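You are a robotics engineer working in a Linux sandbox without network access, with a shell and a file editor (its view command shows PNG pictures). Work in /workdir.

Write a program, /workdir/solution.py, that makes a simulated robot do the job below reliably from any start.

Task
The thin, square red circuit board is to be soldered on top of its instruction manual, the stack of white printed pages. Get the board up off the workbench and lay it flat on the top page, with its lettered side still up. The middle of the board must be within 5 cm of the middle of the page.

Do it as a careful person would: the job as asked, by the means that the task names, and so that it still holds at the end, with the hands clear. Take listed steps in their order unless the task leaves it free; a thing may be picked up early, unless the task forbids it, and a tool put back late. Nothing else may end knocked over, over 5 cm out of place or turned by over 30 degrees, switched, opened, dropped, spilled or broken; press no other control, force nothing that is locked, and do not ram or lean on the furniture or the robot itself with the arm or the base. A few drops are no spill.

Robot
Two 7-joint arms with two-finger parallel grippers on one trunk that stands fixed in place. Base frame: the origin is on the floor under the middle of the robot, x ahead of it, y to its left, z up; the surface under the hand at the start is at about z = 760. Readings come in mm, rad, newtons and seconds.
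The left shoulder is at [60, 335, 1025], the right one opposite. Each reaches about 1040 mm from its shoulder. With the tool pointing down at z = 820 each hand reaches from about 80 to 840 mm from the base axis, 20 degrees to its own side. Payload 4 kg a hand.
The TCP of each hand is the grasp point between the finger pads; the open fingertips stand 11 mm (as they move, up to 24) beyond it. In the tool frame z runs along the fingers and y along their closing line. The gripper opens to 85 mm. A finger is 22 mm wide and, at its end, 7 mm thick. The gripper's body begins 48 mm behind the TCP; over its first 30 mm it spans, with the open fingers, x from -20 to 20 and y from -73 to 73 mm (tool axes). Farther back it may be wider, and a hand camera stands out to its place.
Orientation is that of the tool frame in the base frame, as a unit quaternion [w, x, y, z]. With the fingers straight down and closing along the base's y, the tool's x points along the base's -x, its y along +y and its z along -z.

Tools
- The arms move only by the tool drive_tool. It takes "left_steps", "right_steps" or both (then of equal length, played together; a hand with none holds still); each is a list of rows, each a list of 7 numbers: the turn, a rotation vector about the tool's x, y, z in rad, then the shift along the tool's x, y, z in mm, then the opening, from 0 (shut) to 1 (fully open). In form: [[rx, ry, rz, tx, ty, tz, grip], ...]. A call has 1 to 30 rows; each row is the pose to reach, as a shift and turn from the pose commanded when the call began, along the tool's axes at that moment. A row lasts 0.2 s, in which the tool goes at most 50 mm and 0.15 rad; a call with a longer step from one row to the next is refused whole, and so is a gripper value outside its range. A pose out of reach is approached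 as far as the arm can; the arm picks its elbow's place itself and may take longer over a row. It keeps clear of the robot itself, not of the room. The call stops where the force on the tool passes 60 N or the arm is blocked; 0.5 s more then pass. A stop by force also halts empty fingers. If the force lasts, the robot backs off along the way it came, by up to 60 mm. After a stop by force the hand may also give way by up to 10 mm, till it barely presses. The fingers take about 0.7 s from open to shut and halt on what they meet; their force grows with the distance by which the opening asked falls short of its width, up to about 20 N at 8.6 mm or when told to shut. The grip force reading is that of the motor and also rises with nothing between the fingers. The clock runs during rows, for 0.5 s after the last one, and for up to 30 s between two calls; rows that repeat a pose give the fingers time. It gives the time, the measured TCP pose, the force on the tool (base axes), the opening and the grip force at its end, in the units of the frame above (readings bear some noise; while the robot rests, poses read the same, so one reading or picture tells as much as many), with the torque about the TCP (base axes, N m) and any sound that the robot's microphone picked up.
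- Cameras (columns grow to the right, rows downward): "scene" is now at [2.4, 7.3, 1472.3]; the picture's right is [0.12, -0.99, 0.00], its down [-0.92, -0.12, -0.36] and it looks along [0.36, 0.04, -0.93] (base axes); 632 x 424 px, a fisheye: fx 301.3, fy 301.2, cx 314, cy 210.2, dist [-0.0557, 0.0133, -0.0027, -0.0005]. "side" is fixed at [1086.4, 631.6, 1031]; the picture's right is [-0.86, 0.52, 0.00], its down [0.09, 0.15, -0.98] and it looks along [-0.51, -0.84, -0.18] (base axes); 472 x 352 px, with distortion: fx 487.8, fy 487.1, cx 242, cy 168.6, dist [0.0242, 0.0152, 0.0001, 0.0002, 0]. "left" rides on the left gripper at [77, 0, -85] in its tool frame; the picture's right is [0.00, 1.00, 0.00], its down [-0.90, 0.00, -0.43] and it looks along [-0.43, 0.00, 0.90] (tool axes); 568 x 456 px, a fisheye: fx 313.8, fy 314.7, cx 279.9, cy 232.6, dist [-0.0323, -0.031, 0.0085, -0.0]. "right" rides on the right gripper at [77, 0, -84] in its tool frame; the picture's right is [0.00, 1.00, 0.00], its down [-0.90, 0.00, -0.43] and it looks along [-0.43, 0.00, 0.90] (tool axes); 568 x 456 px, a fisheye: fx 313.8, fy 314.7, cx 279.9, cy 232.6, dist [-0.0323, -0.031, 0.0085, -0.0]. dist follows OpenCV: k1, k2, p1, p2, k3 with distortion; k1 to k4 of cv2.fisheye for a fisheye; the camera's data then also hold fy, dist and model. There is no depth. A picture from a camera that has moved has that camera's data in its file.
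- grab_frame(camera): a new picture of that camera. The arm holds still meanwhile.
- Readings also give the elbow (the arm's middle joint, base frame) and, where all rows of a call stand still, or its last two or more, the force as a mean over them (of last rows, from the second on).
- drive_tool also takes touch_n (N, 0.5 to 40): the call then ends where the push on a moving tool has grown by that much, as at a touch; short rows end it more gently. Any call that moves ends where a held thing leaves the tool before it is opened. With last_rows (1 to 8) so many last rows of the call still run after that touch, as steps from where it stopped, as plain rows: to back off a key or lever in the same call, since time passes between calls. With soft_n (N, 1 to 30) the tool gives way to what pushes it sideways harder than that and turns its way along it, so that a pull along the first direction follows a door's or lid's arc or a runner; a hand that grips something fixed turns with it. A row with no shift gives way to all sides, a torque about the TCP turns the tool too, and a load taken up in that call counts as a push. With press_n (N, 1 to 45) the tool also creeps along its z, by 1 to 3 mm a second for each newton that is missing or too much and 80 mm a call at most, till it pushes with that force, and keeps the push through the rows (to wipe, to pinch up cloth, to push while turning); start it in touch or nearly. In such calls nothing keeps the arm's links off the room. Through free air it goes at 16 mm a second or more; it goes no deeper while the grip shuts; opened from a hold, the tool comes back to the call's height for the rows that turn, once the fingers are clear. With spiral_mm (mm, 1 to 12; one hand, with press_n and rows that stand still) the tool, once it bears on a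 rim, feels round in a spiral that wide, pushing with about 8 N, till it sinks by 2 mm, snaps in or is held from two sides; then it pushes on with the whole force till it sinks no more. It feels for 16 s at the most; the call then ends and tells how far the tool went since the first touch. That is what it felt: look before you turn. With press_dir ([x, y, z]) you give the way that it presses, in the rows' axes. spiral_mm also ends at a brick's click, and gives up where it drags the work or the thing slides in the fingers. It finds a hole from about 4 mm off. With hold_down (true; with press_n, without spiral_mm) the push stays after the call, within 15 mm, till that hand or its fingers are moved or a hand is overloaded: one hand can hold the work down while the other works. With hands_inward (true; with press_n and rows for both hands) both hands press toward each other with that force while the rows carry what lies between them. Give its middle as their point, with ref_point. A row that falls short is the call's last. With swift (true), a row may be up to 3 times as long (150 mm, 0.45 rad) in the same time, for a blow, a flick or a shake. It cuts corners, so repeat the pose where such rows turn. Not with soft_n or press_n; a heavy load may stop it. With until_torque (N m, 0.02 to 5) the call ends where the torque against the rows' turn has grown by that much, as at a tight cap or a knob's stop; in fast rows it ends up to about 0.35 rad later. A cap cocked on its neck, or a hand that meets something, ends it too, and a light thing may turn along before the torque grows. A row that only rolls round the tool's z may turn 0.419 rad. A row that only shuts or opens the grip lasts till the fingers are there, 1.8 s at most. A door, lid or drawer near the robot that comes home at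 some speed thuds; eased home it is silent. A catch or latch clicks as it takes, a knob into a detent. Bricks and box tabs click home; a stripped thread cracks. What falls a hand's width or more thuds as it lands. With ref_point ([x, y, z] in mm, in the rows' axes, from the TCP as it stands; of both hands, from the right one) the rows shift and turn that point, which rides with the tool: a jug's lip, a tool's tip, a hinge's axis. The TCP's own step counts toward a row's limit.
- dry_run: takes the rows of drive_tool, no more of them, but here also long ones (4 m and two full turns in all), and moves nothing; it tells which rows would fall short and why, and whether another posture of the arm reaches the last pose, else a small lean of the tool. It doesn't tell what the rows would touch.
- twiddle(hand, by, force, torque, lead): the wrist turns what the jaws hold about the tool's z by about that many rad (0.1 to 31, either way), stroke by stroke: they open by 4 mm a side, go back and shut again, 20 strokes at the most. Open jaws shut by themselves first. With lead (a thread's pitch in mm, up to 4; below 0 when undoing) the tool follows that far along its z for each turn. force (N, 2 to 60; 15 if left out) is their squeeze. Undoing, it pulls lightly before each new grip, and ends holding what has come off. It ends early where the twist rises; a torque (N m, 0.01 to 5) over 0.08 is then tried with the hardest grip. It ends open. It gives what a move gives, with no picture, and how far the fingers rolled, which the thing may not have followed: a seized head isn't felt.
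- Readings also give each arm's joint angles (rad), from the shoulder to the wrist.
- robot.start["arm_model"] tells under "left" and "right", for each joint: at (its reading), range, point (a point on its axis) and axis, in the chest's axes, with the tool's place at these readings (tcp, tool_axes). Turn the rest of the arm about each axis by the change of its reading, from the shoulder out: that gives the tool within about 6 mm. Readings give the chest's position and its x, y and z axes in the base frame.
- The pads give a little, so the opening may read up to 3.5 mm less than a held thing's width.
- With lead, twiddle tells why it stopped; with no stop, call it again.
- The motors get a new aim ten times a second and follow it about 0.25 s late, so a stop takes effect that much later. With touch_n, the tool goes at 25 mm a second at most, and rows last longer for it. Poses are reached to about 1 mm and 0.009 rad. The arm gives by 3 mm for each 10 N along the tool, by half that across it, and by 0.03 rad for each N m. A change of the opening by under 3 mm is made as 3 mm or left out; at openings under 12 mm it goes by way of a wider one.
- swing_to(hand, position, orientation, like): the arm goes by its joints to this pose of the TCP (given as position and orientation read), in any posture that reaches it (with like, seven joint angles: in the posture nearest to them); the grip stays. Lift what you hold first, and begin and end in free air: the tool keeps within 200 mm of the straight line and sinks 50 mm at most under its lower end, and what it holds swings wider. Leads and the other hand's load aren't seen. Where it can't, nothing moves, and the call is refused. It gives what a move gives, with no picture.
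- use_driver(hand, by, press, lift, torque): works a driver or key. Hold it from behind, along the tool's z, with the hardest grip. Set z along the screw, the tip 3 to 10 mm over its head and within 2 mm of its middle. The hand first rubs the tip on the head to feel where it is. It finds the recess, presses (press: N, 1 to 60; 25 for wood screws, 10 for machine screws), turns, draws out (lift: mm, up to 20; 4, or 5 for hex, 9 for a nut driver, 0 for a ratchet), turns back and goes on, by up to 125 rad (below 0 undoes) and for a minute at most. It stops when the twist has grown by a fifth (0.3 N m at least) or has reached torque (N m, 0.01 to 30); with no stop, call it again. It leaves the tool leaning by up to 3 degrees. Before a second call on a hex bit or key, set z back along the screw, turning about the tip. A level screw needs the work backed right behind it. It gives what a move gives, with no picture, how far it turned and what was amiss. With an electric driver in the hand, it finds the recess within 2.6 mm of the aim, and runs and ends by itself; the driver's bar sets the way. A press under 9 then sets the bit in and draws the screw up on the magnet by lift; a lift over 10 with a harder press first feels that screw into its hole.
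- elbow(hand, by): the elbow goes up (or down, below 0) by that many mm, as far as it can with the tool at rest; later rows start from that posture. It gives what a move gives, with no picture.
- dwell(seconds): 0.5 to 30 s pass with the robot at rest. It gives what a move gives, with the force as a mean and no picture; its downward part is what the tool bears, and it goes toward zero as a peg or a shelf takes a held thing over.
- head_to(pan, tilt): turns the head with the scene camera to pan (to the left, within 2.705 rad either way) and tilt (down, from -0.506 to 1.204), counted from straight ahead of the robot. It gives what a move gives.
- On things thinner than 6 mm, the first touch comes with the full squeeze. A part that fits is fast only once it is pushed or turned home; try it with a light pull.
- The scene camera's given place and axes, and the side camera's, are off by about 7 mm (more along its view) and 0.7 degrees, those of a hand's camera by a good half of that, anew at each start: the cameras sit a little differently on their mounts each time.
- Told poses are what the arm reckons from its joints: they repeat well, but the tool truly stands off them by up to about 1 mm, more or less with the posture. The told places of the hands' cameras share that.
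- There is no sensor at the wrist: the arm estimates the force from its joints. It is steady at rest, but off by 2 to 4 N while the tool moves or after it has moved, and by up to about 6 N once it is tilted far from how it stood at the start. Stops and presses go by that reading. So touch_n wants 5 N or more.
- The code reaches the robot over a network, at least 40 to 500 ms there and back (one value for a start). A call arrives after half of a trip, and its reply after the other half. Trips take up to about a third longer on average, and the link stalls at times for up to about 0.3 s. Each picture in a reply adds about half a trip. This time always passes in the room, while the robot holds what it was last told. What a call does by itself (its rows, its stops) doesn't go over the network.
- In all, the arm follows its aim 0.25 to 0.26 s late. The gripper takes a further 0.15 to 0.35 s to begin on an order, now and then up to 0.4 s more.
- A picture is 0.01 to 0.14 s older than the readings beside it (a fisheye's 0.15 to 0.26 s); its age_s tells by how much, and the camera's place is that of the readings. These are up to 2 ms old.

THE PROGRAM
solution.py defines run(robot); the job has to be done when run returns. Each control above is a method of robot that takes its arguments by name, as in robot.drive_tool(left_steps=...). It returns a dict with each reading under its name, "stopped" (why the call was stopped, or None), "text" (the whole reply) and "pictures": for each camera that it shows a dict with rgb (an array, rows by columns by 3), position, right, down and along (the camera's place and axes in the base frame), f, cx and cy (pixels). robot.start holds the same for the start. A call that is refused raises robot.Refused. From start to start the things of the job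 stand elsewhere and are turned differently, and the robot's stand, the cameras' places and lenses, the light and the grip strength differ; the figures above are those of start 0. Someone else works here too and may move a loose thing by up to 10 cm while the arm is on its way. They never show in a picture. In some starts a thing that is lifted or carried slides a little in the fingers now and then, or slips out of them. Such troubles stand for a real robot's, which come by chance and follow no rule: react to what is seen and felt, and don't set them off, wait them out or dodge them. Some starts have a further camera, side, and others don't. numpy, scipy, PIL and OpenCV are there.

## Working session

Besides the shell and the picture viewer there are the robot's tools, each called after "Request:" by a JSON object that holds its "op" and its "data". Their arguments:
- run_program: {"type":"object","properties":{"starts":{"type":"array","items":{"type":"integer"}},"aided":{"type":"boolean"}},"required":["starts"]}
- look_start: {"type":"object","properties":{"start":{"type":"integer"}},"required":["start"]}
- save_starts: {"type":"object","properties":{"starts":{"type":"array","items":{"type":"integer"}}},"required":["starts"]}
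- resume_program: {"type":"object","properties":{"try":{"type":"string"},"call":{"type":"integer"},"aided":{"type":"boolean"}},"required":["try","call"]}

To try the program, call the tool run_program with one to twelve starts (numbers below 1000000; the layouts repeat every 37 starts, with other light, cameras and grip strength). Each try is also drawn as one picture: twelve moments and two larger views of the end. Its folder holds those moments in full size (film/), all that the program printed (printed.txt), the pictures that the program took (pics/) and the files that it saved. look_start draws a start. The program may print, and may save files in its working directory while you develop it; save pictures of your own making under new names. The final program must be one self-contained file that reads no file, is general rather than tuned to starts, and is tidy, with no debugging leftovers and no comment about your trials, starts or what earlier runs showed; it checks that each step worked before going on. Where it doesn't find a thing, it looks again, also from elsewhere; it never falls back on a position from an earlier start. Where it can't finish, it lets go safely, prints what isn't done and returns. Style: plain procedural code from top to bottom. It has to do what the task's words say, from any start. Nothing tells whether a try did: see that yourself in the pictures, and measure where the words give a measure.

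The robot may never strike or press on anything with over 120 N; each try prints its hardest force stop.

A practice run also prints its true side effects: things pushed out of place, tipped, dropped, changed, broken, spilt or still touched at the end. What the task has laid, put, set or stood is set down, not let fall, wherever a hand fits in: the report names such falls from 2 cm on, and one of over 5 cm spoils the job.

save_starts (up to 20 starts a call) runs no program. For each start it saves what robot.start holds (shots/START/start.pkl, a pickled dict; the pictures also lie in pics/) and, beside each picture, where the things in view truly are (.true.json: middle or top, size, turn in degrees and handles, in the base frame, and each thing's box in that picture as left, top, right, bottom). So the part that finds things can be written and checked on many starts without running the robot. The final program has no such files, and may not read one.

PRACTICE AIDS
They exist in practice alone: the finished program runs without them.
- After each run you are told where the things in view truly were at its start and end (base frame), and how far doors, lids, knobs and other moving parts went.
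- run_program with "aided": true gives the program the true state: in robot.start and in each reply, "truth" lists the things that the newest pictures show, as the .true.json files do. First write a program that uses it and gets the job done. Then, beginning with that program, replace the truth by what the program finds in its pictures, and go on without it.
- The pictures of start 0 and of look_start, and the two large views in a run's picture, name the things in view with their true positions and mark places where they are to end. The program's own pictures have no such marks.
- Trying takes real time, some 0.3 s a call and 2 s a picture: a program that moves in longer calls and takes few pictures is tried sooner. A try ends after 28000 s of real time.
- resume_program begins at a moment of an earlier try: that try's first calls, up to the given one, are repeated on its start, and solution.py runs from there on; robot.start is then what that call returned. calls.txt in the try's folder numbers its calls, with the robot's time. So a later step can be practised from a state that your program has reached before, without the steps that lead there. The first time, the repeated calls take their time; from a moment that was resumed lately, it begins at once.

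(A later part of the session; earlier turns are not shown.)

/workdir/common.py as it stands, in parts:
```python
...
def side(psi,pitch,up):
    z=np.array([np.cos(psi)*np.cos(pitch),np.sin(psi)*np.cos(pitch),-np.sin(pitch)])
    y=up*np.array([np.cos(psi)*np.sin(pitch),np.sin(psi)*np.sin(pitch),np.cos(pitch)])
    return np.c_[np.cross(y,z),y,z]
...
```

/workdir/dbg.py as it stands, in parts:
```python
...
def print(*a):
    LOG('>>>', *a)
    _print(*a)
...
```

Request:
{"op": "run_program", "data": {"starts": [26], "aided": true}}

```text
start 26: the program ran to its end; ended at 123 s after 81 calls; force stops 0; side effects: none; picture: runs/024_start26/film.png
truly, at the start (base frame, mm): heater board middle [461.0, -189.0, 761.0], turned -77.0 degrees; stack of printed pages middle [745.0, -10.0, 762.0], turned -178.0 degrees; three-pin header middle [639.0, 175.0, 766.0], turned 31.0 degrees; black parts tray middle [650.0, 200.0, 768.0], turned -90.0 degrees; two-pin header middle [636.0, 223.0, 766.0], turned -43.0 degrees; three-pin header middle [661.0, 197.0, 766.0], turned -6.0 degrees; brass wool tip cleaner middle [635.0, -345.0, 781.0], turned -90.0 degrees; two-pin header middle [661.0, 226.0, 766.0], turned -80.0 degrees; solder wick reel middle [633.0, -456.0, 764.0], turned -80.0 degrees; flux jar lid middle [650.0, -570.0, 792.0], turned -90.0 degrees; iron rest middle [690.0, -265.0, 793.0], turned -90.0 degrees; instruction page middle [742.0, -11.0, 765.0], its own corners [[877.0, 102.0, 765.0], [598.0, 91.0, 765.0], [607.0, -125.0, 765.0], [886.0, -114.0, 765.0]], 100% lying open; instruction page middle [749.0, -13.0, 765.0], its own corners [[885.0, 100.0, 765.0], [605.0, 90.0, 765.0], [613.0, -125.0, 765.0], [892.0,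 -116.0, 765.0]], 100% lying open; flux jar middle [650.0, -570.0, 777.0], turned -90.0 degrees; black test lead middle [630.0, 358.0, 766.0]; hot plate switch middle [626.0, -640.0, 812.0], slid to 0.0 (shut 0.0, open 12.0)
truly, at the end (base frame, mm): heater board middle [742.0, -11.0, 766.0], turned -34.0 degrees; stack of printed pages middle [745.0, -10.0, 762.0], turned -178.0 degrees; piece of solder wire middle [655.0, -145.0, 760.0], turned -2.0 degrees; iron rest middle [690.0, -265.0, 793.0], turned -90.0 degrees; brass wool tip cleaner middle [635.0, -345.0, 781.0], turned -90.0 degrees; solder reel middle [721.0, -191.0, 774.0], turned -168.0 degrees; instruction page middle [743.0, -11.0, 765.0], its own corners [[879.0, 102.0, 765.0], [600.0, 92.0, 765.0], [608.0, -124.0, 765.0], [887.0, -113.0, 765.0]], 100% lying open; instruction page middle [750.0, -12.0, 765.0], its own corners [[886.0, 100.0, 765.0], [607.0, 91.0, 765.0], [614.0, -124.0, 765.0], [893.0, -116.0, 765.0]], 100% lying open; solder wick reel middle [633.0, -456.0, 764.0], turned -80.0 degrees; three-pin header middle [639.0, 175.0, 766.0], turned 31.0 degrees; black parts tray middle [650.0, 200.0, 768.0], turned -90.0 degrees; three-pin header middle [661.0, 197.0, 766.0], turned -6.0 degrees; two-pin header middle [636.0, 223.0, 766.0], turned -43.0 degrees; two-pin header middle [661.0, 226.0, 766.0], turned -80.0 degrees; soldering iron middle [870.0, -234.0, 771.0], turned -90.0 degrees; near clip jaw middle [866.0, 119.0, 855.0], turned to -0.0 degrees (shut 0.0, open 22.0)
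truly, parts that move: hot plate switch slides from 0 (shut) to 12 (open) mm: 0 at the start, 0 to 0 on the way, 0 at the end; tweezer leg turns from 0 (shut) to 4 (open) degrees: -0 at the start, -0 to -0 on the way, -0 at the end; multimeter dial turns from 0 (shut) to 135 (open) degrees: 0 at the start, 0 to 0 on the way, 0 at the end; near clip jaw turns from 0 (shut) to 22 (open) degrees: -0 at the start, -0 to -0 on the way, -0 at the end; near crocodile clip turns from -70 (shut) to 70 (open) degrees: -0 at the start, -0 to -0 on the way, -0 at the end; near arm link turns from -60 (shut) to 60 (open) degrees: -0 at the start, -0 to -0 on the way, -0 at the end
The board lies on the middle of the top page.
```

```bash
cd /workdir && head -50 runs/024_start26/log.txt | cut -c1-260
```

```text
2 swing r 0 {} t 15.9 [479.8, -339.8, 1009.7] F [-3.0, 3.7, -1.3] g 85.2 0.1 q [-0.5, 0.4, -0.7, 1.6, 0.3, 1.3, 2.3] ez 1415  
3 swing l 0 {} t 18.3 [479.7, 340.3, 1010.4] F [0.0, 1.0, -1.2] g 85.2 0.0 q [-0.6, 0.4, -0.8, 1.6, 0.3, 1.3, 2.3] ez 1413  
   # board scene err [-17.4  13.7   0.6] 0.3 true [461.0, -189.0, 761.0] -77.0 0 {'fill': 0.65, 'size': 93.07}
   # page scene err [-22.9   7.9   3. ] true [745.0, -10.0, 762.0] -178.0 [] {'page': 0.99}
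6 drive r 6 {} t 20.8 [455.2, -175.9, 921.3] F [-0.7, 1.9, -2.3] g 50.5 0.0 q [-0.1, 0.5, -0.7, 1.8, 0.4, 1.0, 1.8] ez 1395  
   # board right err [-3.5 -0.5  0.6] -0.3 true [461.0, -189.0, 761.0] -77.0 0 {'fill': 0.78, 'size': 101.26}
   # edge  (array([ 324.8, -189.5,  760. ]), array([1., 0., 0.])) {'edge': 0.34} ([461.0, -189.0, 761.0], -77.0, 0, [760.0, 762.0])
8 drive r 9 {} t 23.6 [466.3, -197.8, 794.1] F [-2.3, 0.5, -1.7] g 50.5 0.2 q [0.1, 0.7, -0.4, 1.9, 0.4, 0.6, 1.1] ez 1353  
9 drive r 14 {'touch_n': 5} t 26.0 [466.6, -197.4, 782.5] F [-2.2, 2.3, -0.1] g 49.9 0.1 q [0.1, 0.7, -0.4, 1.9, 0.4, 0.6, 1.1] ez 1347 stopped in row 9 (right hand): the force on the tool changed by as much as  
   # board right err [-2.4 -0.   0.6] -0.3 true [461.0, -189.0, 761.0] -77.0 0 {'fill': 0.65, 'size': 105.28}
11 drive r 16 {'press_n': 10.0} t 30.5 [373.5, -194.3, 782.4] F [0.9, 2.8, 8.7] g 46.8 3.5 q [0.1, 0.6, -0.4, 2.2, 0.5, 0.4, 1.1] ez 1376  
12 drive r 22 {'press_n': 10.0} t 32.4 [372.5, -205.9, 782.8] F [0.0, -0.6, -0.4] g 48.4 0.4 q [0.1, 0.6, -0.4, 2.2, 0.5, 0.4, 1.2] ez 1376 stopped in row 7 (right hand): the held thing left the tool; the commanded  
13 drive r 21 {'press_n': 10.0} t 37.6 [371.5, -403.0, 781.9] F [-1.8, 5.1, 8.3] g 50.5 2.2 q [-0.7, 0.6, -0.6, 2.3, 0.8, 0.5, 2.0] ez 1369  
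14 drive r 4 {} t 39.0 [371.1, -404.2, 794.7] F [-0.7, 1.1, -0.9] g 49.6 0.0 q [-0.7, 0.6, -0.6, 2.2, 0.7, 0.5, 2.0] ez 1376  
15 drive r 4 {} t 40.4 [371.8, -402.2, 919.8] F [-1.6, 2.3, -1.0] g 49.6 0.0 q [-1.0, 0.3, -1.0, 2.1, 0.4, 0.9, 2.4] ez 1423  
16 drive r 1 {} t 41.3 [371.7, -405.5, 921.7] F [-1.4, 2.3, -1.9] g 49.6 0.0 q [-1.0, 0.3, -1.0, 2.1, 0.4, 0.9, 2.4] ez 1422  
   # board right err [-3.2  0.6  0.4] -0.3 true [384.0, -379.0, 761.0] -37.0 0 {'fill': 0.79, 'size': 101.69}
   # edge  (array([ 325.1, -378.4,  760. ]), array([1., 0., 0.])) {'edge': 0.34} ([384.0, -379.0, 761.0], -37.0, 0, [760.0, 762.0])
18 drive r 5 {} t 43.3 [392.3, -378.5, 793.9] F [-1.2, 2.8, -1.8] g 49.6 0.0 q [-0.6, 0.6, -0.6, 2.2, 0.7, 0.6, 1.9] ez 1369  
19 drive r 14 {'touch_n': 5} t 45.6 [392.8, -379.1, 782.4] F [-1.9, 2.4, -1.4] g 49.6 0.0 q [-0.6, 0.6, -0.6, 2.2, 0.7, 0.5, 1.9] ez 1363 stopped in row 9 (right hand): the force on the tool changed by as much as  
   # board right err [-2.5 -1.4  0.4] -0.4 true [384.0, -379.0, 761.0] -37.0 0 {'fill': 0.66, 'size': 105.32}
21 drive r 13 {'press_n': 10.0} t 49.4 [353.8, -378.6, 782.6] F [2.9, 2.6, 10.2] g 48.0 3.4 q [-0.6, 0.6, -0.6, 2.3, 0.8, 0.4, 1.9] ez 1378  
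22 drive r 4 {} t 50.4 [349.5, -378.3, 787.8] F [-0.9, 0.8, -2.2] g 49.9 0.0 q [-0.6, 0.6, -0.6, 2.3, 0.8, 0.4, 1.9] ez 1380 stopped in row 3 (right hand): the held thing left the tool; the commanded  
23 drive r 4 {} t 51.8 [352.8, -378.5, 919.7] F [-1.9, 2.2, -1.0] g 49.9 0.1 q [-1.0, 0.3, -1.0, 2.1, 0.3, 0.9, 2.3] ez 1430  
24 drive r 1 {} t 52.6 [349.5, -378.6, 921.5] F [-0.1, 3.3, -0.6] g 49.6 0.1 q [-1.0, 0.3, -1.0, 2.1, 0.3, 0.9, 2.3] ez 1429  
   # board right err [-4.1  0.3  0.3] -0.3 true [347.0, -374.0, 761.0] -35.0 0 {'fill': 0.77, 'size': 101.88}
   # edge  (array([ 323.3, -373.7,  760. ]), array([ 1., -0.,  0.])) {'edge': 0.25} ([347.0, -374.0, 761.0], -35.0, 0, [760.0, 762.0])
26 drive r 5 {} t 54.6 [355.4, -374.1, 794.4] F [1.9, 1.3, -3.0] g 49.6 0.0 q [-0.6, 0.6, -0.6, 2.3, 0.8, 0.5, 1.9] ez 1380  
27 drive r 14 {'touch_n': 5} t 56.8 [355.3, -373.3, 782.5] F [-1.5, 0.9, -0.2] g 49.9 0.2 q [-0.6, 0.6, -0.6, 2.3, 0.8, 0.4, 1.9] ez 1375 stopped in row 8 (right hand): the force on the tool changed by as much as  
   # board right err [-3.2 -1.3  0.3] -0.6 true [348.0, -374.0, 761.0] -35.0 0 {'fill': 0.66, 'size': 105.51}
29 drive r 8 {'press_n': 10.0} t 59.1 [349.9, -373.8, 782.3] F [2.8, 1.4, 7.5] g 50.5 1.4 q [-0.6, 0.6, -0.6, 2.3, 0.8, 0.4, 1.8] ez 1377  
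30 drive r 4 {} t 60.5 [347.7, -373.2, 794.7] F [-0.6, 2.6, -3.9] g 49.6 0.0 q [-0.6, 0.6, -0.6, 2.3, 0.8, 0.5, 1.9] ez 1384  
31 drive r 4 {} t 61.9 [348.4, -374.2, 919.5] F [-2.4, 2.6, -1.9] g 49.6 0.0 q [-1.0, 0.3, -1.0, 2.1, 0.3, 0.9, 2.3] ez 1430  
32 drive r 1 {} t 62.6 [347.9, -373.9, 922.0] F [-0.4, 2.4, -1.3] g 49.6 0.0 q [-1.0, 0.3, -1.0, 2.1, 0.3, 0.9, 2.3] ez 1429  
   # board right err [-4.5  0.3  0.4] -0.2 true [343.0, -373.0, 761.0] -35.0 0 {'fill': 0.77, 'size': 101.8}
   # edge  (array([ 323.6, -372.7,  760. ]), array([ 1., -0.,  0.])) {'edge': 0.25} ([343.0, -373.0, 761.0], -35.0, 0, [760.0, 762.0])
34 drive r 14 {} t 66.4 [348.3, -373.7, 921.4] F [-1.3, 4.1, -1.2] g 49.6 0.1 q [-0.7, 0.2, -0.7, 2.2, 0.2, 0.8, 0.9] ez 1439  
   # board right err [-1.   3.5  0.4] -0.2 true [343.0, -373.0, 761.0] -35.0 0 {'fill': 0.74, 'size': 101.98}
   # board cal err [-1.2  0.1  0.4] -0.2 true [343.0, -373.0, 761.0] -35.0 0 {}
36 drive l 9 {} t 69.7 [571.3, 73.3, 1039.4] F [-0.8, -0.1, -1.7] g 85.2 0.1 q [-0.0, 0.6, -0.9, 1.3, 0.6, 1.2, 2.6] ez 1378  
   # board scene err [-16.4  18.7   0.4] 0.4 true [343.0, -373.0, 761.0] -35.0 0 {'fill': 0.67, 'size': 94.74}
38 drive r 1 {} t 71.0 [348.2, -373.6, 921.3] F [-1.2, 2.6, -1.3] g 35.6 0.1 q [-0.7, 0.2, -0.7, 2.2, 0.2, 0.8, 0.9] ez 1439  
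39 swing r 0 {} t 79.1 [268.2, -431.3, 900.9] F [-0.1, 2.6, -2.8] g 35.6 0.0 q [-1.6, 1.1, -0.1, 2.1, -0.7, 1.4, -1.6] ez 1213  
   # board scene err [-16.5  18.8   0.4] 0.1 true [343.0, -373.0, 761.0] -35.0 0 {'fill': 0.67, 'size': 94.95}
41 drive r 4 {} t 80.6 [268.8, -431.7, 791.0] F [-0.6, 2.7, -4.4] g 35.6 0.1 q [-1.6, 1.4, -0.1, 1.9, -0.6, 1.4, -1.5] ez 1094  
42 drive r 4 {} t 82.0 [268.8, -431.8, 762.1] F [-0.7, 1.5, -5.1] g 35.6 0.0 q [-1.6, 1.5, -0.1, 1.9, -0.6, 1.3, -1.5] ez 1069  
   # board scene err [-16.5  18.8   0.4] 0.2 true [343.0, -373.0, 761.0] -35.0 0 {'fill': 0.67, 'size': 94.95}
44 drive r 10 {'touch_n': 7} t 84.7 [297.2, -391.1, 761.7] F [-1.5, 0.6, -4.9] g 35.6 0.1 q [-1.5, 1.5, -0.2, 2.0, -0.7, 1.2, -1.5] ez 1054  
   # board scene err [-16.1  19.3   0.4] 0.1 true [343.0, -373.0, 761.0] -35.0 0 {'fill': 0.59, 'size': 94.41}
46 drive r 1 {} t 86.4 [297.1, -391.3, 761.6] F [-1.5, 0.5, -5.0] g 1.6 19.6 q [-1.5, 1.5, -0.2, 2.0, -0.7, 1.2, -1.5] ez 1054  
```

```bash
cd /workdir && cat > solution.py <<'E'
def run(robot):
    print(robot.start.get("text"))
    for c in ("right", "scene", "side"):
        try:
            r = robot.grab_frame(camera=c)
            print(c, [(t["name"], t["centre"], t["yaw"], t["tilt"]) for t in r.get("truth", []) if "board" in t["name"]])
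        except robot.Refused as e:
            print(e)
E
```

```text
(no output)
```

Request:
{"op": "resume_program", "data": {"try": "023_start26", "call": 11, "aided": true}}

```text
start 26: the program ran to its end; ended at 30 s after 3 calls; force stops 1, the hardest at 60 N; side effects: heater board is still touched; picture: runs/025_start26/film.png
truly, at the start (base frame, mm): heater board middle [461.0, -189.0, 761.0], turned -77.0 degrees; stack of printed pages middle [745.0, -10.0, 762.0], turned -178.0 degrees; three-pin header middle [639.0, 175.0, 766.0], turned 31.0 degrees; black parts tray middle [650.0, 200.0, 768.0], turned -90.0 degrees; two-pin header middle [636.0, 223.0, 766.0], turned -43.0 degrees; three-pin header middle [661.0, 197.0, 766.0], turned -6.0 degrees; brass wool tip cleaner middle [635.0, -345.0, 781.0], turned -90.0 degrees; two-pin header middle [661.0, 226.0, 766.0], turned -80.0 degrees; solder wick reel middle [633.0, -456.0, 764.0], turned -80.0 degrees; flux jar lid middle [650.0, -570.0, 792.0], turned -90.0 degrees; iron rest middle [690.0, -265.0, 793.0], turned -90.0 degrees; instruction page middle [742.0, -11.0, 765.0], its own corners [[877.0, 102.0, 765.0], [598.0, 91.0, 765.0], [607.0, -125.0, 765.0], [886.0, -114.0, 765.0]], 100% lying open; instruction page middle [749.0, -13.0, 765.0], its own corners [[885.0, 100.0, 765.0], [605.0, 90.0, 765.0], [613.0, -125.0, 765.0], [892.0, -116.0, 765.0]], 100% lying open; flux jar middle [650.0, -570.0, 777.0], turned -90.0 degrees; black test lead middle [630.0, 358.0, 766.0]; hot plate switch middle [626.0, -640.0, 812.0], slid to 0.0 (shut 0.0, open 12.0)
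truly, at the end (base frame, mm): heater board middle [392.0, -181.0, 761.0], turned -67.0 degrees; stack of printed pages middle [745.0, -10.0, 762.0], turned -178.0 degrees; tweezers middle [452.0, 442.0, 765.0], turned -90.0 degrees; tweezer leg middle [448.0, 432.0, 765.0], turned to -0.0 degrees (shut 0.0, open 4.0); piece of solder wire middle [655.0, -145.0, 760.0], turned -2.0 degrees; black test lead middle [630.0, 358.0, 766.0]; brass wool tip cleaner middle [635.0, -345.0, 781.0], turned -90.0 degrees; red test lead middle [649.0, 366.0, 768.0]; iron rest middle [690.0, -265.0, 793.0], turned -90.0 degrees; black parts tray middle [650.0, 200.0, 768.0], turned -90.0 degrees; three-pin header middle [639.0, 175.0, 766.0], turned 31.0 degrees; three-pin header middle [661.0, 197.0, 766.0], turned -6.0 degrees; solder wick reel middle [633.0, -456.0, 764.0], turned -80.0 degrees; red test probe middle [765.0, 335.0, 766.0], turned 180.0 degrees; black test probe middle [765.0, 300.0, 766.0], turned 180.0 degrees; solder reel middle [721.0, -191.0, 774.0], turned -168.0 degrees
truly, parts that move: hot plate switch slides from 0 (shut) to 12 (open) mm: 0 at the start, 0 to 0 on the way, 0 at the end; tweezer leg turns from 0 (shut) to 4 (open) degrees: -0 at the start, -0 to -0 on the way, -0 at the end
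clock: 30.1
left_position: [480.1, 340.2, 1010.0]
left_orientation: [-0.002, -0.3, 0.954, -0.002]
left_force: [1.2, 0.4, -2.2]
left_wrist_torque: [-0.2, 0.18, -0.05]
left_finger_gap: 85.2
left_grip_force: 0.1
left_joint angles: [-0.555, 0.4, -0.752, 1.595, 0.279, 1.262, 2.29]
left_elbow: [191.9, 420.2, 1414.0]
right_position: [382.0, -193.5, 783.5]
right_orientation: [0.004, 0.54, 0.842, 0.004]
right_force: [-0.1, -0.1, 1.4]
right_wrist_torque: [-0.09, 0.12, -0.03]
right_finger_gap: 45.6
right_grip_force: 0.1
right_joint angles: [0.122, 0.597, -0.375, 2.168, 0.503, 0.447, 1.107]
right_elbow: [293.8, -307.0, 1374.0]
right joints allow a turn about the tool's z of: [5.934, -2.618]
chest position: [-0.1, 0.1, 1024.9]
chest axes: [[1.0, 0.0, 0.0001], [0.0, 1.0, 0.0], [-0.0001, 0.0, 1.0]]
head pan, tilt: [0.0, 0.951]
stops so far: 1, the hardest at 60 N
stopped in row 16 (right hand): the force on the tool passed its limit at 60 N (the readings are from after the stop); the commanded pose is now the measured one
right [('heater board', [392.0, -181.0, 761.0], -67.0, 0)]
scene [('heater board', [392.0, -181.0, 761.0], -67.0, 0)]
side [('heater board', [392.0, -181.0, 761.0], -67.0, 0)]
```

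```bash
cd /workdir && ls runs/025_start26/pics && python3 - <<'E'
from PIL import Image
import glob
fs=['runs/023_start26/pics/012_right.png']+sorted(glob.glob('runs/025_start26/pics/*right.png'))[-1:]+sorted(glob.glob('runs/025_start26/pics/*side.png'))[-1:]
print(fs)
ims=[Image.open(f) for f in fs]
W=sum(i.width for i in ims);H=max(i.height for i in ims)
o=Image.new('RGB',(W,H));x=0
for i in ims:o.paste(i,(x,0));x+=i.width
o.save('v_stop26.png')
E
```

```text
016_right.json
016_right.png
017_scene.json
017_scene.png
018_side.json
018_side.png
['runs/023_start26/pics/012_right.png', 'runs/025_start26/pics/016_right.png', 'runs/025_start26/pics/018_side.png']
```

View /workdir/v_stop26.png

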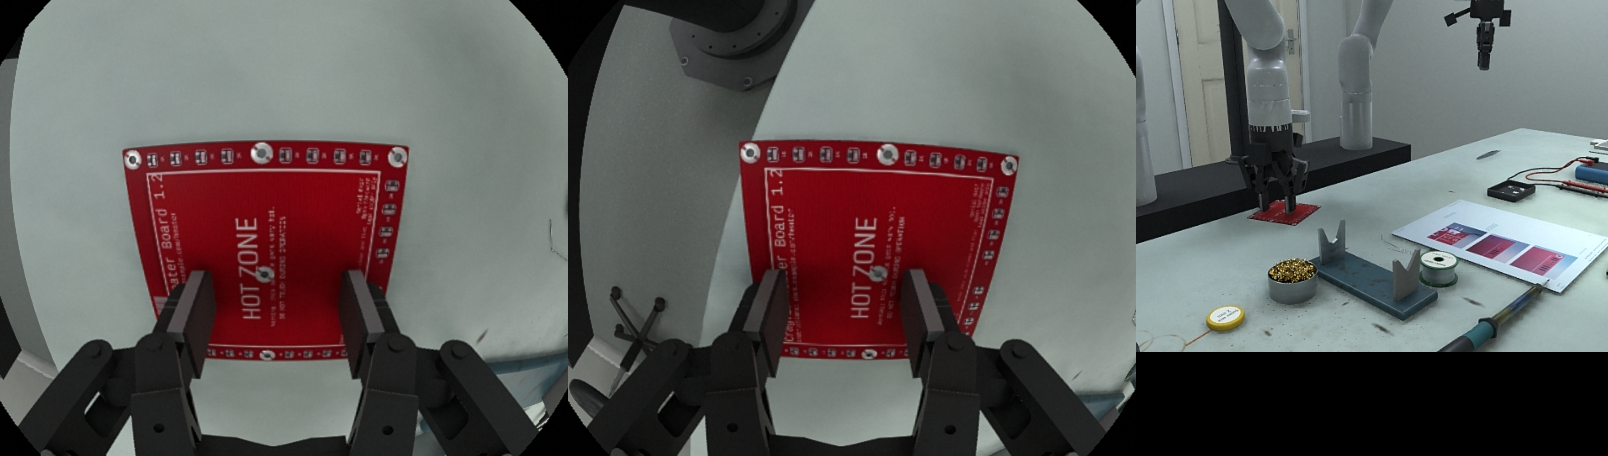

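```bash
cd /workdir && cp clean_v9.py solution.py && python3 - <<'E'
from PIL import Image
import glob,re
rows=[]
for s,cam in ((26,'left'),(27,'right'),(33,'right')):
    fs=sorted(glob.glob(f'runs/023_start{s}/pics/*_{cam}.png'))[-7:]
    print(s,[f.split('/')[-1] for f in fs]); print(open(f'runs/023_start{s}/calls.txt').read().split('\n')[-24:])
    rows.append([Image.open(f).crop((110,0,460,330)).resize((245,231)) for f in fs])
o=Image.new('RGB',(245*7,231*3))
for r,row in enumerate(rows):
    for c,i in enumerate(row):o.paste(i,(245*c,231*r))
o.save('v_slips.png')
E
```

```text
26 ['072_left.png', '074_left.png', '076_left.png', '079_left.png', '081_left.png', '083_left.png', '085_left.png']
['56 102.5 s drive_tool', '57 105.8 s drive_tool', '58 107.4 s drive_tool', '59 107.5 s grab_frame', '60 108.8 s drive_tool', '61 108.8 s grab_frame', '62 110.2 s drive_tool', '63 110.2 s grab_frame', '64 111.5 s drive_tool', '65 111.6 s grab_frame', '66 112.9 s drive_tool', '67 113.0 s grab_frame', '68 114.3 s drive_tool', '69 114.4 s grab_frame', '70 115.7 s drive_tool', '71 115.8 s grab_frame', '72 117.1 s drive_tool', '73 117.7 s drive_tool', '74 118.8 s drive_tool', '75 121.0 s swing_to', '76 132.9 s swing_to', '77 132.9 s grab_frame', '78 133.2 s grab_frame', '']
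27 ['000_right.png', '060_right.png', '062_right.png', '064_right.png', '067_right.png', '069_right.png', '071_right.png']
['44 83.8 s grab_frame', '45 85.2 s drive_tool', '46 88.1 s drive_tool', '47 91.1 s drive_tool', '48 92.7 s drive_tool', '49 92.7 s grab_frame', '50 94.0 s drive_tool', '51 94.1 s grab_frame', '52 95.4 s drive_tool', '53 95.5 s grab_frame', '54 96.8 s drive_tool', '55 97.0 s grab_frame', '56 98.4 s drive_tool', '57 98.5 s grab_frame', '58 99.8 s drive_tool', '59 99.9 s grab_frame', '60 101.2 s drive_tool', '61 101.6 s drive_tool', '62 102.8 s drive_tool', '63 106.6 s swing_to', '64 121.2 s swing_to', '65 121.2 s grab_frame', '66 121.5 s grab_frame', '']
33 ['048_right.png', '050_right.png', '052_right.png', '055_right.png', '057_right.png', '059_right.png', '061_right.png']
['38 64.4 s drive_tool', '39 68.0 s drive_tool', '40 69.7 s drive_tool', '41 69.8 s grab_frame', '42 71.1 s drive_tool', '43 71.1 s grab_frame', '44 72.4 s drive_tool', '45 72.5 s grab_frame', '46 73.8 s drive_tool', '47 73.8 s grab_frame', '48 75.2 s drive_tool', '49 75.3 s grab_frame', '50 76.6 s drive_tool', '51 76.7 s grab_frame', '52 78.0 s drive_tool', '53 78.1 s grab_frame', '54 79.7 s drive_tool', '55 81.0 s drive_tool', '56 82.2 s drive_tool', '57 84.3 s swing_to', '58 95.5 s swing_to', '59 95.6 s grab_frame', '60 95.8 s grab_frame', '']
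```

View /workdir/v_slips.png

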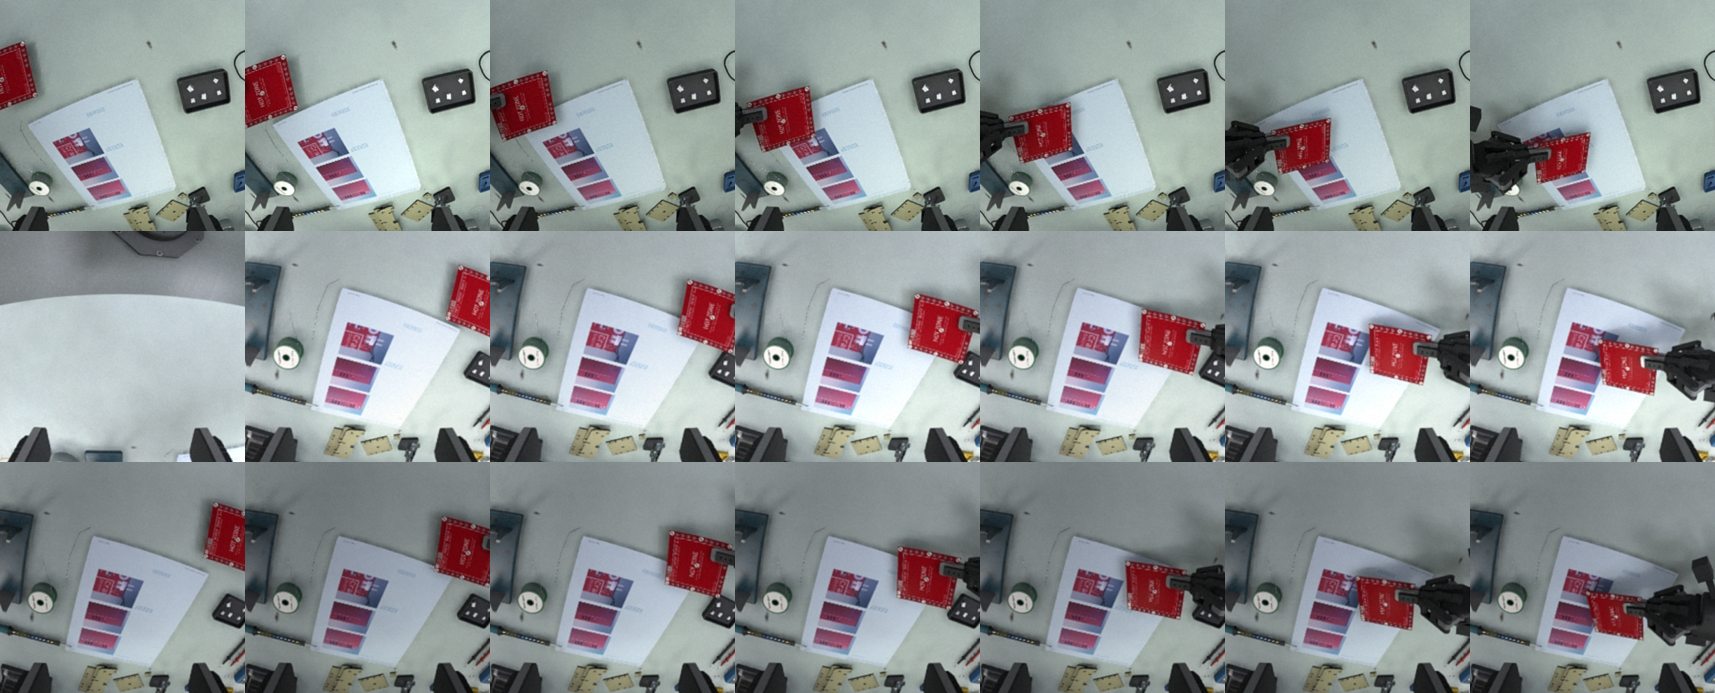

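```bash
cd /workdir && cat > solution.py <<'E'
def run(robot):
    print("\n".join(l for l in robot.start.get("text").split("\n") if any(k in l for k in ("position", "gap", "grip_force", "_force", "stopped", "sound", "thud", "clock")) and "chest" not in l))
    for c in ("left", "right", "scene"):
        r = robot.grab_frame(camera=c)
        print(c, [(t["centre"], t["yaw"], t["tilt"], t["foot_top_z"]) for t in r.get("truth", []) if "board" in t["name"]])
E
```

```text
(no output)
```

Request:
{"op": "resume_program", "data": {"try": "023_start26", "call": 72, "aided": true}}

```text
start 26: the program ran to its end; ended at 117 s after 3 calls; force stops 1, the hardest at 60 N; side effects: none; picture: runs/026_start26/film.png
truly, at the start (base frame, mm): heater board middle [461.0, -189.0, 761.0], turned -77.0 degrees; stack of printed pages middle [745.0, -10.0, 762.0], turned -178.0 degrees; three-pin header middle [639.0, 175.0, 766.0], turned 31.0 degrees; black parts tray middle [650.0, 200.0, 768.0], turned -90.0 degrees; two-pin header middle [636.0, 223.0, 766.0], turned -43.0 degrees; three-pin header middle [661.0, 197.0, 766.0], turned -6.0 degrees; brass wool tip cleaner middle [635.0, -345.0, 781.0], turned -90.0 degrees; two-pin header middle [661.0, 226.0, 766.0], turned -80.0 degrees; solder wick reel middle [633.0, -456.0, 764.0], turned -80.0 degrees; flux jar lid middle [650.0, -570.0, 792.0], turned -90.0 degrees; iron rest middle [690.0, -265.0, 793.0], turned -90.0 degrees; instruction page middle [742.0, -11.0, 765.0], its own corners [[877.0, 102.0, 765.0], [598.0, 91.0, 765.0], [607.0, -125.0, 765.0], [886.0, -114.0, 765.0]], 100% lying open; instruction page middle [749.0, -13.0, 765.0], its own corners [[885.0, 100.0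, 765.0], [605.0, 90.0, 765.0], [613.0, -125.0, 765.0], [892.0, -116.0, 765.0]], 100% lying open; flux jar middle [650.0, -570.0, 777.0], turned -90.0 degrees; black test lead middle [630.0, 358.0, 766.0]; hot plate switch middle [626.0, -640.0, 812.0], slid to 0.0 (shut 0.0, open 12.0)
truly, at the end (base frame, mm): heater board middle [745.0, 15.0, 766.0], turned -45.0 degrees; stack of printed pages middle [745.0, -10.0, 762.0], turned -178.0 degrees; instruction page middle [744.0, -9.0, 765.0], its own corners [[881.0, 102.0, 765.0], [602.0, 96.0, 765.0], [607.0, -120.0, 765.0], [886.0, -114.0, 765.0]], 100% lying open; instruction page middle [751.0, -10.0, 765.0], its own corners [[888.0, 100.0, 765.0], [609.0, 95.0, 765.0], [614.0, -121.0, 765.0], [893.0, -115.0, 765.0]], 100% lying open; piece of solder wire middle [655.0, -145.0, 760.0], turned -2.0 degrees; solder reel middle [721.0, -191.0, 774.0], turned -168.0 degrees; three-pin header middle [639.0, 175.0, 766.0], turned 31.0 degrees; iron rest middle [690.0, -265.0, 793.0], turned -90.0 degrees; near crocodile clip middle [862.0, 123.0, 844.0], turned to -0.0 degrees (shut -70.0, open 70.0); near clip jaw middle [866.0, 119.0, 855.0], turned to -0.0 degrees (shut 0.0, open 22.0); three-pin header middle [661.0, 197.0, 766.0], turned -6.0 degrees; black parts tray middle [650.0, 200.0, 768.0], turned -90.0 degrees; near arm link middle [867.0, 135.0, 822.0], turned to -0.0 degrees (shut -60.0, open 60.0); plywood end plate middle [954.0, -14.0, 767.0], turned 180.0 degrees; two-pin header middle [661.0, 226.0, 766.0], turned -80.0 degrees; two-pin header middle [636.0, 223.0, 766.0], turned -43.0 degrees
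truly, parts that move: hot plate switch slides from 0 (shut) to 12 (open) mm: 0 at the start, 0 to 0 on the way, 0 at the end; tweezer leg turns from 0 (shut) to 4 (open) degrees: -0 at the start, -0 to -0 on the way, -0 at the end; multimeter dial turns from 0 (shut) to 135 (open) degrees: 0 at the start, 0 to 0 on the way, 0 at the end; near clip jaw turns from 0 (shut) to 22 (open) degrees: -0 at the start, -0 to -0 on the way, -0 at the end; near crocodile clip turns from -70 (shut) to 70 (open) degrees: -0 at the start, -0 to -0 on the way, -0 at the end; near arm link turns from -60 (shut) to 60 (open) degrees: -0 at the start, -0 to -0 on the way, -0 at the end
clock: 117.0
left_position: [571.3, 72.6, 1039.2]
left_force: [-1.6, -1.4, -1.2]
left_finger_gap: 85.2
left_grip_force: 0.1
right_position: [687.3, -38.6, 825.8]
right_force: [-3.6, 0.1, -2.9]
right_finger_gap: 0.0
right_grip_force: 5.5
left [([745.0, 15.0, 766.0], -45.0, 0, [765.0, 767.0])]
right [([745.0, 15.0, 766.0], -45.0, 0, [765.0, 767.0])]
scene [([745.0, 15.0, 766.0], -45.0, 0, [765.0, 767.0])]
```

Request:
{"op": "resume_program", "data": {"try": "023_start33", "call": 54, "aided": true}}

```text
start 33: the program ran to its end; ended at 80 s after 3 calls; force stops 0; side effects: none; picture: runs/027_start33/film.png
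truly, at the start (base frame, mm): heater board middle [497.0, 161.0, 761.0], turned -3.0 degrees; stack of printed pages middle [745.0, -60.0, 762.0], turned -178.0 degrees; piece of solder wire middle [655.0, -195.0, 760.0], turned -2.0 degrees; three-pin header middle [639.0, 125.0, 766.0], turned 31.0 degrees; black parts tray middle [650.0, 150.0, 768.0], turned -90.0 degrees; black test lead middle [630.0, 308.0, 766.0]; two-pin header middle [661.0, 176.0, 766.0], turned -80.0 degrees; three-pin header middle [661.0, 147.0, 766.0], turned -6.0 degrees; iron rest middle [690.0, -315.0, 793.0], turned -90.0 degrees; red test lead middle [649.0, 316.0, 768.0]; tweezers middle [452.0, 392.0, 765.0], turned -90.0 degrees; solder reel middle [721.0, -241.0, 774.0], turned -168.0 degrees; tweezer leg middle [448.0, 382.0, 765.0], turned to -0.0 degrees (shut 0.0, open 4.0); brass wool tip cleaner middle [635.0, -395.0, 781.0], turned -90.0 degrees; instruction page middle [742.0, -61.0, 765.0], its own corners [[877.0, 52.0, 765.0], [598.0, 41.0, 765.0], [607.0, -175.0, 765.0], [886.0, -164.0, 765.0]], 100% lying open; instruction page middle [749.0, -63.0, 765.0], its own corners [[885.0, 50.0, 765.0], [605.0, 40.0, 765.0], [613.0, -175.0, 765.0], [892.0, -166.0, 765.0]], 100% lying open
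truly, at the end (base frame, mm): heater board middle [740.0, -91.0, 766.0], turned 45.0 degrees; stack of printed pages middle [745.0, -60.0, 762.0], turned -178.0 degrees; instruction page middle [748.0, -75.0, 765.0], its own corners [[873.0, 49.0, 765.0], [596.0, 15.0, 765.0], [623.0, -200.0, 765.0], [900.0, -165.0, 765.0]], 100% lying open; instruction page middle [755.0, -76.0, 765.0], its own corners [[881.0, 47.0, 765.0], [603.0, 15.0, 765.0], [628.0, -199.0, 764.0], [906.0, -167.0, 765.0]], 100% lying open; piece of solder wire middle [655.0, -195.0, 760.0], turned -2.0 degrees; three-pin header middle [639.0, 125.0, 766.0], turned 31.0 degrees; three-pin header middle [661.0, 147.0, 766.0], turned -6.0 degrees; black parts tray middle [650.0, 150.0, 768.0], turned -90.0 degrees; near crocodile clip middle [862.0, 73.0, 844.0], turned to -0.0 degrees (shut -70.0, open 70.0); solder reel middle [721.0, -241.0, 774.0], turned -168.0 degrees; near clip jaw middle [866.0, 69.0, 855.0], turned to -0.0 degrees (shut 0.0, open 22.0); near arm link middle [867.0, 85.0, 822.0], turned to -0.0 degrees (shut -60.0, open 60.0); small plywood washer plate middle [919.0, 65.0, 762.0], turned -150.0 degrees; plywood end plate middle [954.0, -64.0, 767.0], turned 180.0 degrees; iron rest middle [690.0, -315.0, 793.0], turned -90.0 degrees; cross bar middle [936.0, 102.0, 815.0], turned to 0.0 degrees (shut -90.0, open 90.0)
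truly, parts that move: tweezer leg turns from 0 (shut) to 4 (open) degrees: -0 at the start, -0 to -0 on the way, -0 at the end; multimeter dial turns from 0 (shut) to 135 (open) degrees: 0 at the start, 0 to 0 on the way, 0 at the end; near clip jaw turns from 0 (shut) to 22 (open) degrees: -0 at the start, -0 to -0 on the way, -0 at the end; near crocodile clip turns from -70 (shut) to 70 (open) degrees: -0 at the start, -0 to -0 on the way, -0 at the end; near arm link turns from -60 (shut) to 60 (open) degrees: -0 at the start, -0 to -0 on the way, -0 at the end; cross bar turns from -90 (shut) to 90 (open) degrees: 0 at the start, 0 to 0 on the way, 0 at the end
clock: 79.7
left_position: [690.7, -41.6, 822.2]
left_force: [1.0, 3.3, -2.7]
left_finger_gap: 0.0
left_grip_force: 19.0
right_position: [581.3, -140.7, 1040.0]
right_force: [0.8, -0.5, 0.6]
right_finger_gap: 85.2
right_grip_force: 0.1
stopped in row 3 (left hand): the held thing left the tool; the commanded pose is now the measured one
left [([740.0, -91.0, 766.0], 45.0, 0, [765.0, 767.0])]
right [([740.0, -91.0, 766.0], 45.0, 0, [765.0, 767.0])]
scene [([740.0, -91.0, 766.0], 45.0, 0, [765.0, 767.0])]
```

```bash
cd /workdir && cp clean_v9.py solution.py && md5sum solution.py && echo "force stops:" && grep -l "passed its limit" runs/*/log.txt runs/*/printed.txt 2>/dev/null | cut -d/ -f2 | sort -u | tr '\n' ' '; echo; echo "slips:"; grep -l "slipped out" runs/*/printed.txt | cut -d/ -f2 | tr '\n' ' '; echo; ls -d runs/0{1,2}*_start* | wc -l
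cat > ends.py <<'E'
import sys,re,math
for l in sys.stdin: pass
E
rm ends.py; grep -h "passed its limit" runs/01[5-9]*/log.txt runs/02*/log.txt | cut -c1-200
```

```text
f7f598ec4fdfbb2dbcbec8a321dcb424  solution.py
force stops:
004_start0 010_start6 023_start26 025_start26 
slips:
013_start24 017_start25 018_start7 019_start12 019_start16 020_start132 022_start171 023_start26 023_start27 023_start33 
96
```

Request:
{"op": "run_program", "data": {"starts": [1025,1026,1027,1028,1029,1030,1031,1032,1033,1034,1035,1036], "aided": false}}

```text
start 1025: the program ran to its end; ended at 133 s after 76 calls; force stops 0; side effects: none; picture: runs/028_start1025/film.png
truly, at the start (base frame, mm): heater board middle [461.0, -189.0, 761.0], turned -77.0 degrees; stack of printed pages middle [745.0, -10.0, 762.0], turned -178.0 degrees; three-pin header middle [639.0, 175.0, 766.0], turned 31.0 degrees; black parts tray middle [650.0, 200.0, 768.0], turned -90.0 degrees; three-pin header middle [661.0, 197.0, 766.0], turned -6.0 degrees; brass wool tip cleaner middle [635.0, -345.0, 781.0], turned -90.0 degrees; instruction page middle [742.0, -11.0, 765.0], its own corners [[877.0, 102.0, 765.0], [598.0, 91.0, 765.0], [607.0, -125.0, 765.0], [886.0, -114.0, 765.0]], 100% lying open; instruction page middle [749.0, -13.0, 765.0], its own corners [[885.0, 100.0, 765.0], [605.0, 90.0, 765.0], [613.0, -125.0, 765.0], [892.0, -116.0, 765.0]], 100% lying open; iron rest middle [690.0, -265.0, 793.0], turned -90.0 degrees; piece of solder wire middle [655.0, -145.0, 760.0], turned -2.0 degrees; black test lead middle [630.0, 358.0, 766.0]; near crocodile clip middle [862.0, 123.0, 844.0], turned to -0.0 degrees (shut -70.0, open 70.0); solder wick reel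 middle [633.0, -456.0, 764.0], turned -80.0 degrees; red test lead middle [649.0, 366.0, 768.0]; black test probe middle [765.0, 300.0, 766.0], turned 180.0 degrees; near arm link middle [867.0, 135.0, 822.0], turned to -0.0 degrees (shut -60.0, open 60.0)
truly, at the end (base frame, mm): heater board middle [752.0, -11.0, 766.0], turned -36.0 degrees; stack of printed pages middle [745.0, -10.0, 762.0], turned -178.0 degrees; piece of solder wire middle [655.0, -145.0, 760.0], turned -2.0 degrees; iron rest middle [690.0, -265.0, 793.0], turned -90.0 degrees; solder reel middle [721.0, -191.0, 774.0], turned -168.0 degrees; brass wool tip cleaner middle [635.0, -345.0, 781.0], turned -90.0 degrees; instruction page middle [743.0, -8.0, 765.0], its own corners [[882.0, 101.0, 765.0], [603.0, 99.0, 765.0], [604.0, -117.0, 765.0], [884.0, -115.0, 765.0]], 100% lying open; instruction page middle [750.0, -10.0, 765.0], its own corners [[888.0, 99.0, 765.0], [609.0, 96.0, 765.0], [611.0, -119.0, 765.0], [890.0, -117.0, 765.0]], 100% lying open; three-pin header middle [639.0, 175.0, 766.0], turned 31.0 degrees; solder wick reel middle [633.0, -456.0, 764.0], turned -80.0 degrees; three-pin header middle [661.0, 197.0, 766.0], turned -6.0 degrees; black parts tray middle [650.0, 200.0, 768.0], turned -90.0 degrees; two-pin header middle [636.0, 223.0, 766.0], turned -43.0 degrees; soldering iron middle [870.0, -234.0, 771.0], turned -90.0 degrees; near crocodile clip middle [862.0, 123.0, 844.0], turned to -0.0 degrees (shut -70.0, open 70.0); near arm link middle [867.0, 135.0, 822.0], turned to -0.0 degrees (shut -60.0, open 60.0)
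truly, parts that move: near crocodile clip turns from -70 (shut) to 70 (open) degrees: -0 at the start, -0 to -0 on the way, -0 at the end; near arm link turns from -60 (shut) to 60 (open) degrees: -0 at the start, -0 to -0 on the way, -0 at the end; tweezer leg turns from 0 (shut) to 4 (open) degrees: -0 at the start, -0 to -0 on the way, -0 at the end; multimeter dial turns from 0 (shut) to 135 (open) degrees: 0 at the start, 0 to 0 on the way, 0 at the end; hot plate switch slides from 0 (shut) to 12 (open) mm: 0 at the start, 0 to 0 on the way, 0 at the end
The board lies on the middle of the top page.

start 1026: the program ran to its end; ended at 118 s after 77 calls; force stops 0; side effects: none; picture: runs/028_start1026/film.png
truly, at the start (base frame, mm): heater board middle [600.0, 152.0, 761.0], turned 70.0 degrees; stack of printed pages middle [845.0, 40.0, 762.0], turned -178.0 degrees; three-pin header middle [739.0, 225.0, 766.0], turned 31.0 degrees; black parts tray middle [750.0, 250.0, 768.0], turned -90.0 degrees; tweezers middle [552.0, 492.0, 765.0], turned -90.0 degrees; tweezer leg middle [548.0, 482.0, 765.0], turned to -0.0 degrees (shut 0.0, open 4.0); three-pin header middle [761.0, 247.0, 766.0], turned -6.0 degrees; black test lead middle [730.0, 408.0, 766.0]; red test lead middle [749.0, 416.0, 768.0]; brass wool tip cleaner middle [735.0, -295.0, 781.0], turned -90.0 degrees; piece of solder wire middle [755.0, -95.0, 760.0], turned -2.0 degrees; iron rest middle [790.0, -215.0, 793.0], turned -90.0 degrees; black test probe middle [865.0, 350.0, 766.0], turned 180.0 degrees; red test probe middle [865.0, 385.0, 766.0], turned 180.0 degrees; solder wick reel middle [733.0, -406.0, 764.0], turned -80.0 degrees; solder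 reel middle [821.0, -141.0, 774.0], turned -168.0 degrees
truly, at the end (base frame, mm): heater board middle [840.0, 37.0, 766.0], turned 31.0 degrees; stack of printed pages middle [845.0, 40.0, 762.0], turned -178.0 degrees; two-pin header middle [736.0, 273.0, 766.0], turned -43.0 degrees; black parts tray middle [750.0, 250.0, 768.0], turned -90.0 degrees; two-pin header middle [761.0, 276.0, 766.0], turned -80.0 degrees; black test lead middle [730.0, 408.0, 766.0]; red test lead middle [749.0, 416.0, 768.0]; black test probe middle [865.0, 350.0, 766.0], turned 180.0 degrees; red test probe middle [865.0, 385.0, 766.0], turned 180.0 degrees; instruction page middle [843.0, 38.0, 765.0], its own corners [[978.0, 152.0, 765.0], [699.0, 140.0, 765.0], [708.0, -76.0, 765.0], [988.0, -64.0, 765.0]], 100% lying open; piece of solder wire middle [755.0, -95.0, 760.0], turned -2.0 degrees; near crocodile clip middle [962.0, 173.0, 844.0], turned to -0.0 degrees (shut -70.0, open 70.0); instruction page middle [850.0, 37.0, 765.0], its own corners [[986.0, 150.0, 765.0], [706.0, 139.0, 765.0], [714.0, -76.0, 765.0], [994.0, -66.0, 765.0]], 100% lying open; near clip jaw middle [966.0, 169.0, 855.0], turned to -0.0 degrees (shut 0.0, open 22.0); near arm link middle [967.0, 185.0, 822.0], turned to -0.0 degrees (shut -60.0, open 60.0); solder reel middle [821.0, -141.0, 774.0], turned -168.0 degrees
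truly, parts that move: tweezer leg turns from 0 (shut) to 4 (open) degrees: -0 at the start, -0 to -0 on the way, -0 at the end; multimeter dial turns from 0 (shut) to 135 (open) degrees: 0 at the start, 0 to 0 on the way, 0 at the end; hot plate switch slides from 0 (shut) to 12 (open) mm: 0 at the start, 0 to 0 on the way, 0 at the end; near crocodile clip turns from -70 (shut) to 70 (open) degrees: -0 at the start, -0 to -0 on the way, -0 at the end; near clip jaw turns from 0 (shut) to 22 (open) degrees: -0 at the start, -0 to -0 on the way, -0 at the end; near arm link turns from -60 (shut) to 60 (open) degrees: -0 at the start, -0 to -0 on the way, -0 at the end; cross bar turns from -90 (shut) to 90 (open) degrees: 0 at the start, 0 to 0 on the way, 0 at the end
The board lies on the middle of the top page.

start 1027: the program ran to its end; ended at 107 s after 66 calls; force stops 0; side effects: none; picture: runs/028_start1027/film.png
truly, at the start (base frame, mm): heater board middle [463.0, 234.0, 761.0], turned 81.0 degrees; stack of printed pages middle [795.0, -10.0, 762.0], turned -178.0 degrees; tweezers middle [502.0, 442.0, 765.0], turned -90.0 degrees; tweezer leg middle [498.0, 432.0, 765.0], turned to -0.0 degrees (shut 0.0, open 4.0); black test lead middle [680.0, 358.0, 766.0]; red test lead middle [699.0, 366.0, 768.0]; black parts tray middle [700.0, 200.0, 768.0], turned -90.0 degrees; piece of solder wire middle [705.0, -145.0, 760.0], turned -2.0 degrees; red test probe middle [815.0, 335.0, 766.0], turned 180.0 degrees; black test probe middle [815.0, 300.0, 766.0], turned 180.0 degrees; multimeter dial middle [822.0, 430.0, 798.0], turned to 0.0 degrees (shut 0.0, open 135.0); multimeter middle [830.0, 430.0, 782.0], turned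 -90.0 degrees; instruction page middle [792.0, -11.0, 765.0], its own corners [[927.0, 102.0, 765.0], [648.0, 91.0, 765.0], [657.0, -125.0, 765.0], [936.0, -114.0, 765.0]], 100% lying open; iron rest middle [740.0, -265.0, 793.0], turned -90.0 degrees; instruction page middle [799.0, -13.0, 765.0], its own corners [[935.0, 100.0, 765.0], [655.0, 90.0, 765.0], [663.0, -125.0, 765.0], [942.0, -116.0, 765.0]], 100% lying open; brass wool tip cleaner middle [685.0, -345.0, 781.0], turned -90.0 degrees
truly, at the end (base frame, mm): heater board middle [792.0, -11.0, 766.0], turned 121.0 degrees; stack of printed pages middle [795.0, -10.0, 762.0], turned -178.0 degrees; three-pin header middle [689.0, 175.0, 766.0], turned 31.0 degrees; black parts tray middle [700.0, 200.0, 768.0], turned -90.0 degrees; black test lead middle [680.0, 358.0, 766.0]; red test lead middle [699.0, 366.0, 768.0]; black test probe middle [815.0, 300.0, 766.0], turned 180.0 degrees; red test probe middle [815.0, 335.0, 766.0], turned 180.0 degrees; near crocodile clip middle [912.0, 123.0, 844.0], turned to -0.0 degrees (shut -70.0, open 70.0); piece of solder wire middle [705.0, -145.0, 760.0], turned -2.0 degrees; instruction page middle [793.0, -12.0, 765.0], its own corners [[928.0, 102.0, 765.0], [649.0, 90.0, 765.0], [658.0, -125.0, 765.0], [937.0, -114.0, 765.0]], 100% lying open; instruction page middle [799.0, -13.0, 765.0], its own corners [[935.0, 100.0, 765.0], [656.0, 90.0, 765.0], [664.0, -126.0, 765.0], [943.0, -116.0, 765.0]], 100% lying open; near arm link middle [917.0, 135.0, 822.0], turned to -0.0 degrees (shut -60.0, open 60.0); solder reel middle [771.0, -191.0, 774.0], turned -168.0 degrees; tweezers middle [502.0, 442.0, 765.0], turned -90.0 degrees; tweezer leg middle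 [498.0, 432.0, 765.0], turned to -0.0 degrees (shut 0.0, open 4.0)
truly, parts that move: tweezer leg turns from 0 (shut) to 4 (open) degrees: -0 at the start, -0 to -0 on the way, -0 at the end; multimeter dial turns from 0 (shut) to 135 (open) degrees: 0 at the start, 0 to 0 on the way, 0 at the end; hot plate switch slides from 0 (shut) to 12 (open) mm: 0 at the start, 0 to 0 on the way, 0 at the end; near crocodile clip turns from -70 (shut) to 70 (open) degrees: -0 at the start, -0 to -0 on the way, -0 at the end; near arm link turns from -60 (shut) to 60 (open) degrees: -0 at the start, -0 to -0 on the way, -0 at the end; cross bar turns from -90 (shut) to 90 (open) degrees: 0 at the start, 0 to 0 on the way, 0 at the end; magnifier arm turns from -50 (shut) to 50 (open) degrees: -0 at the start, -0 to -0 on the way, -0 at the end
The board lies on the middle of the top page.

start 1028: the program ran to its end; ended at 100 s after 66 calls; force stops 0; side effects: none; picture: runs/028_start1028/film.png
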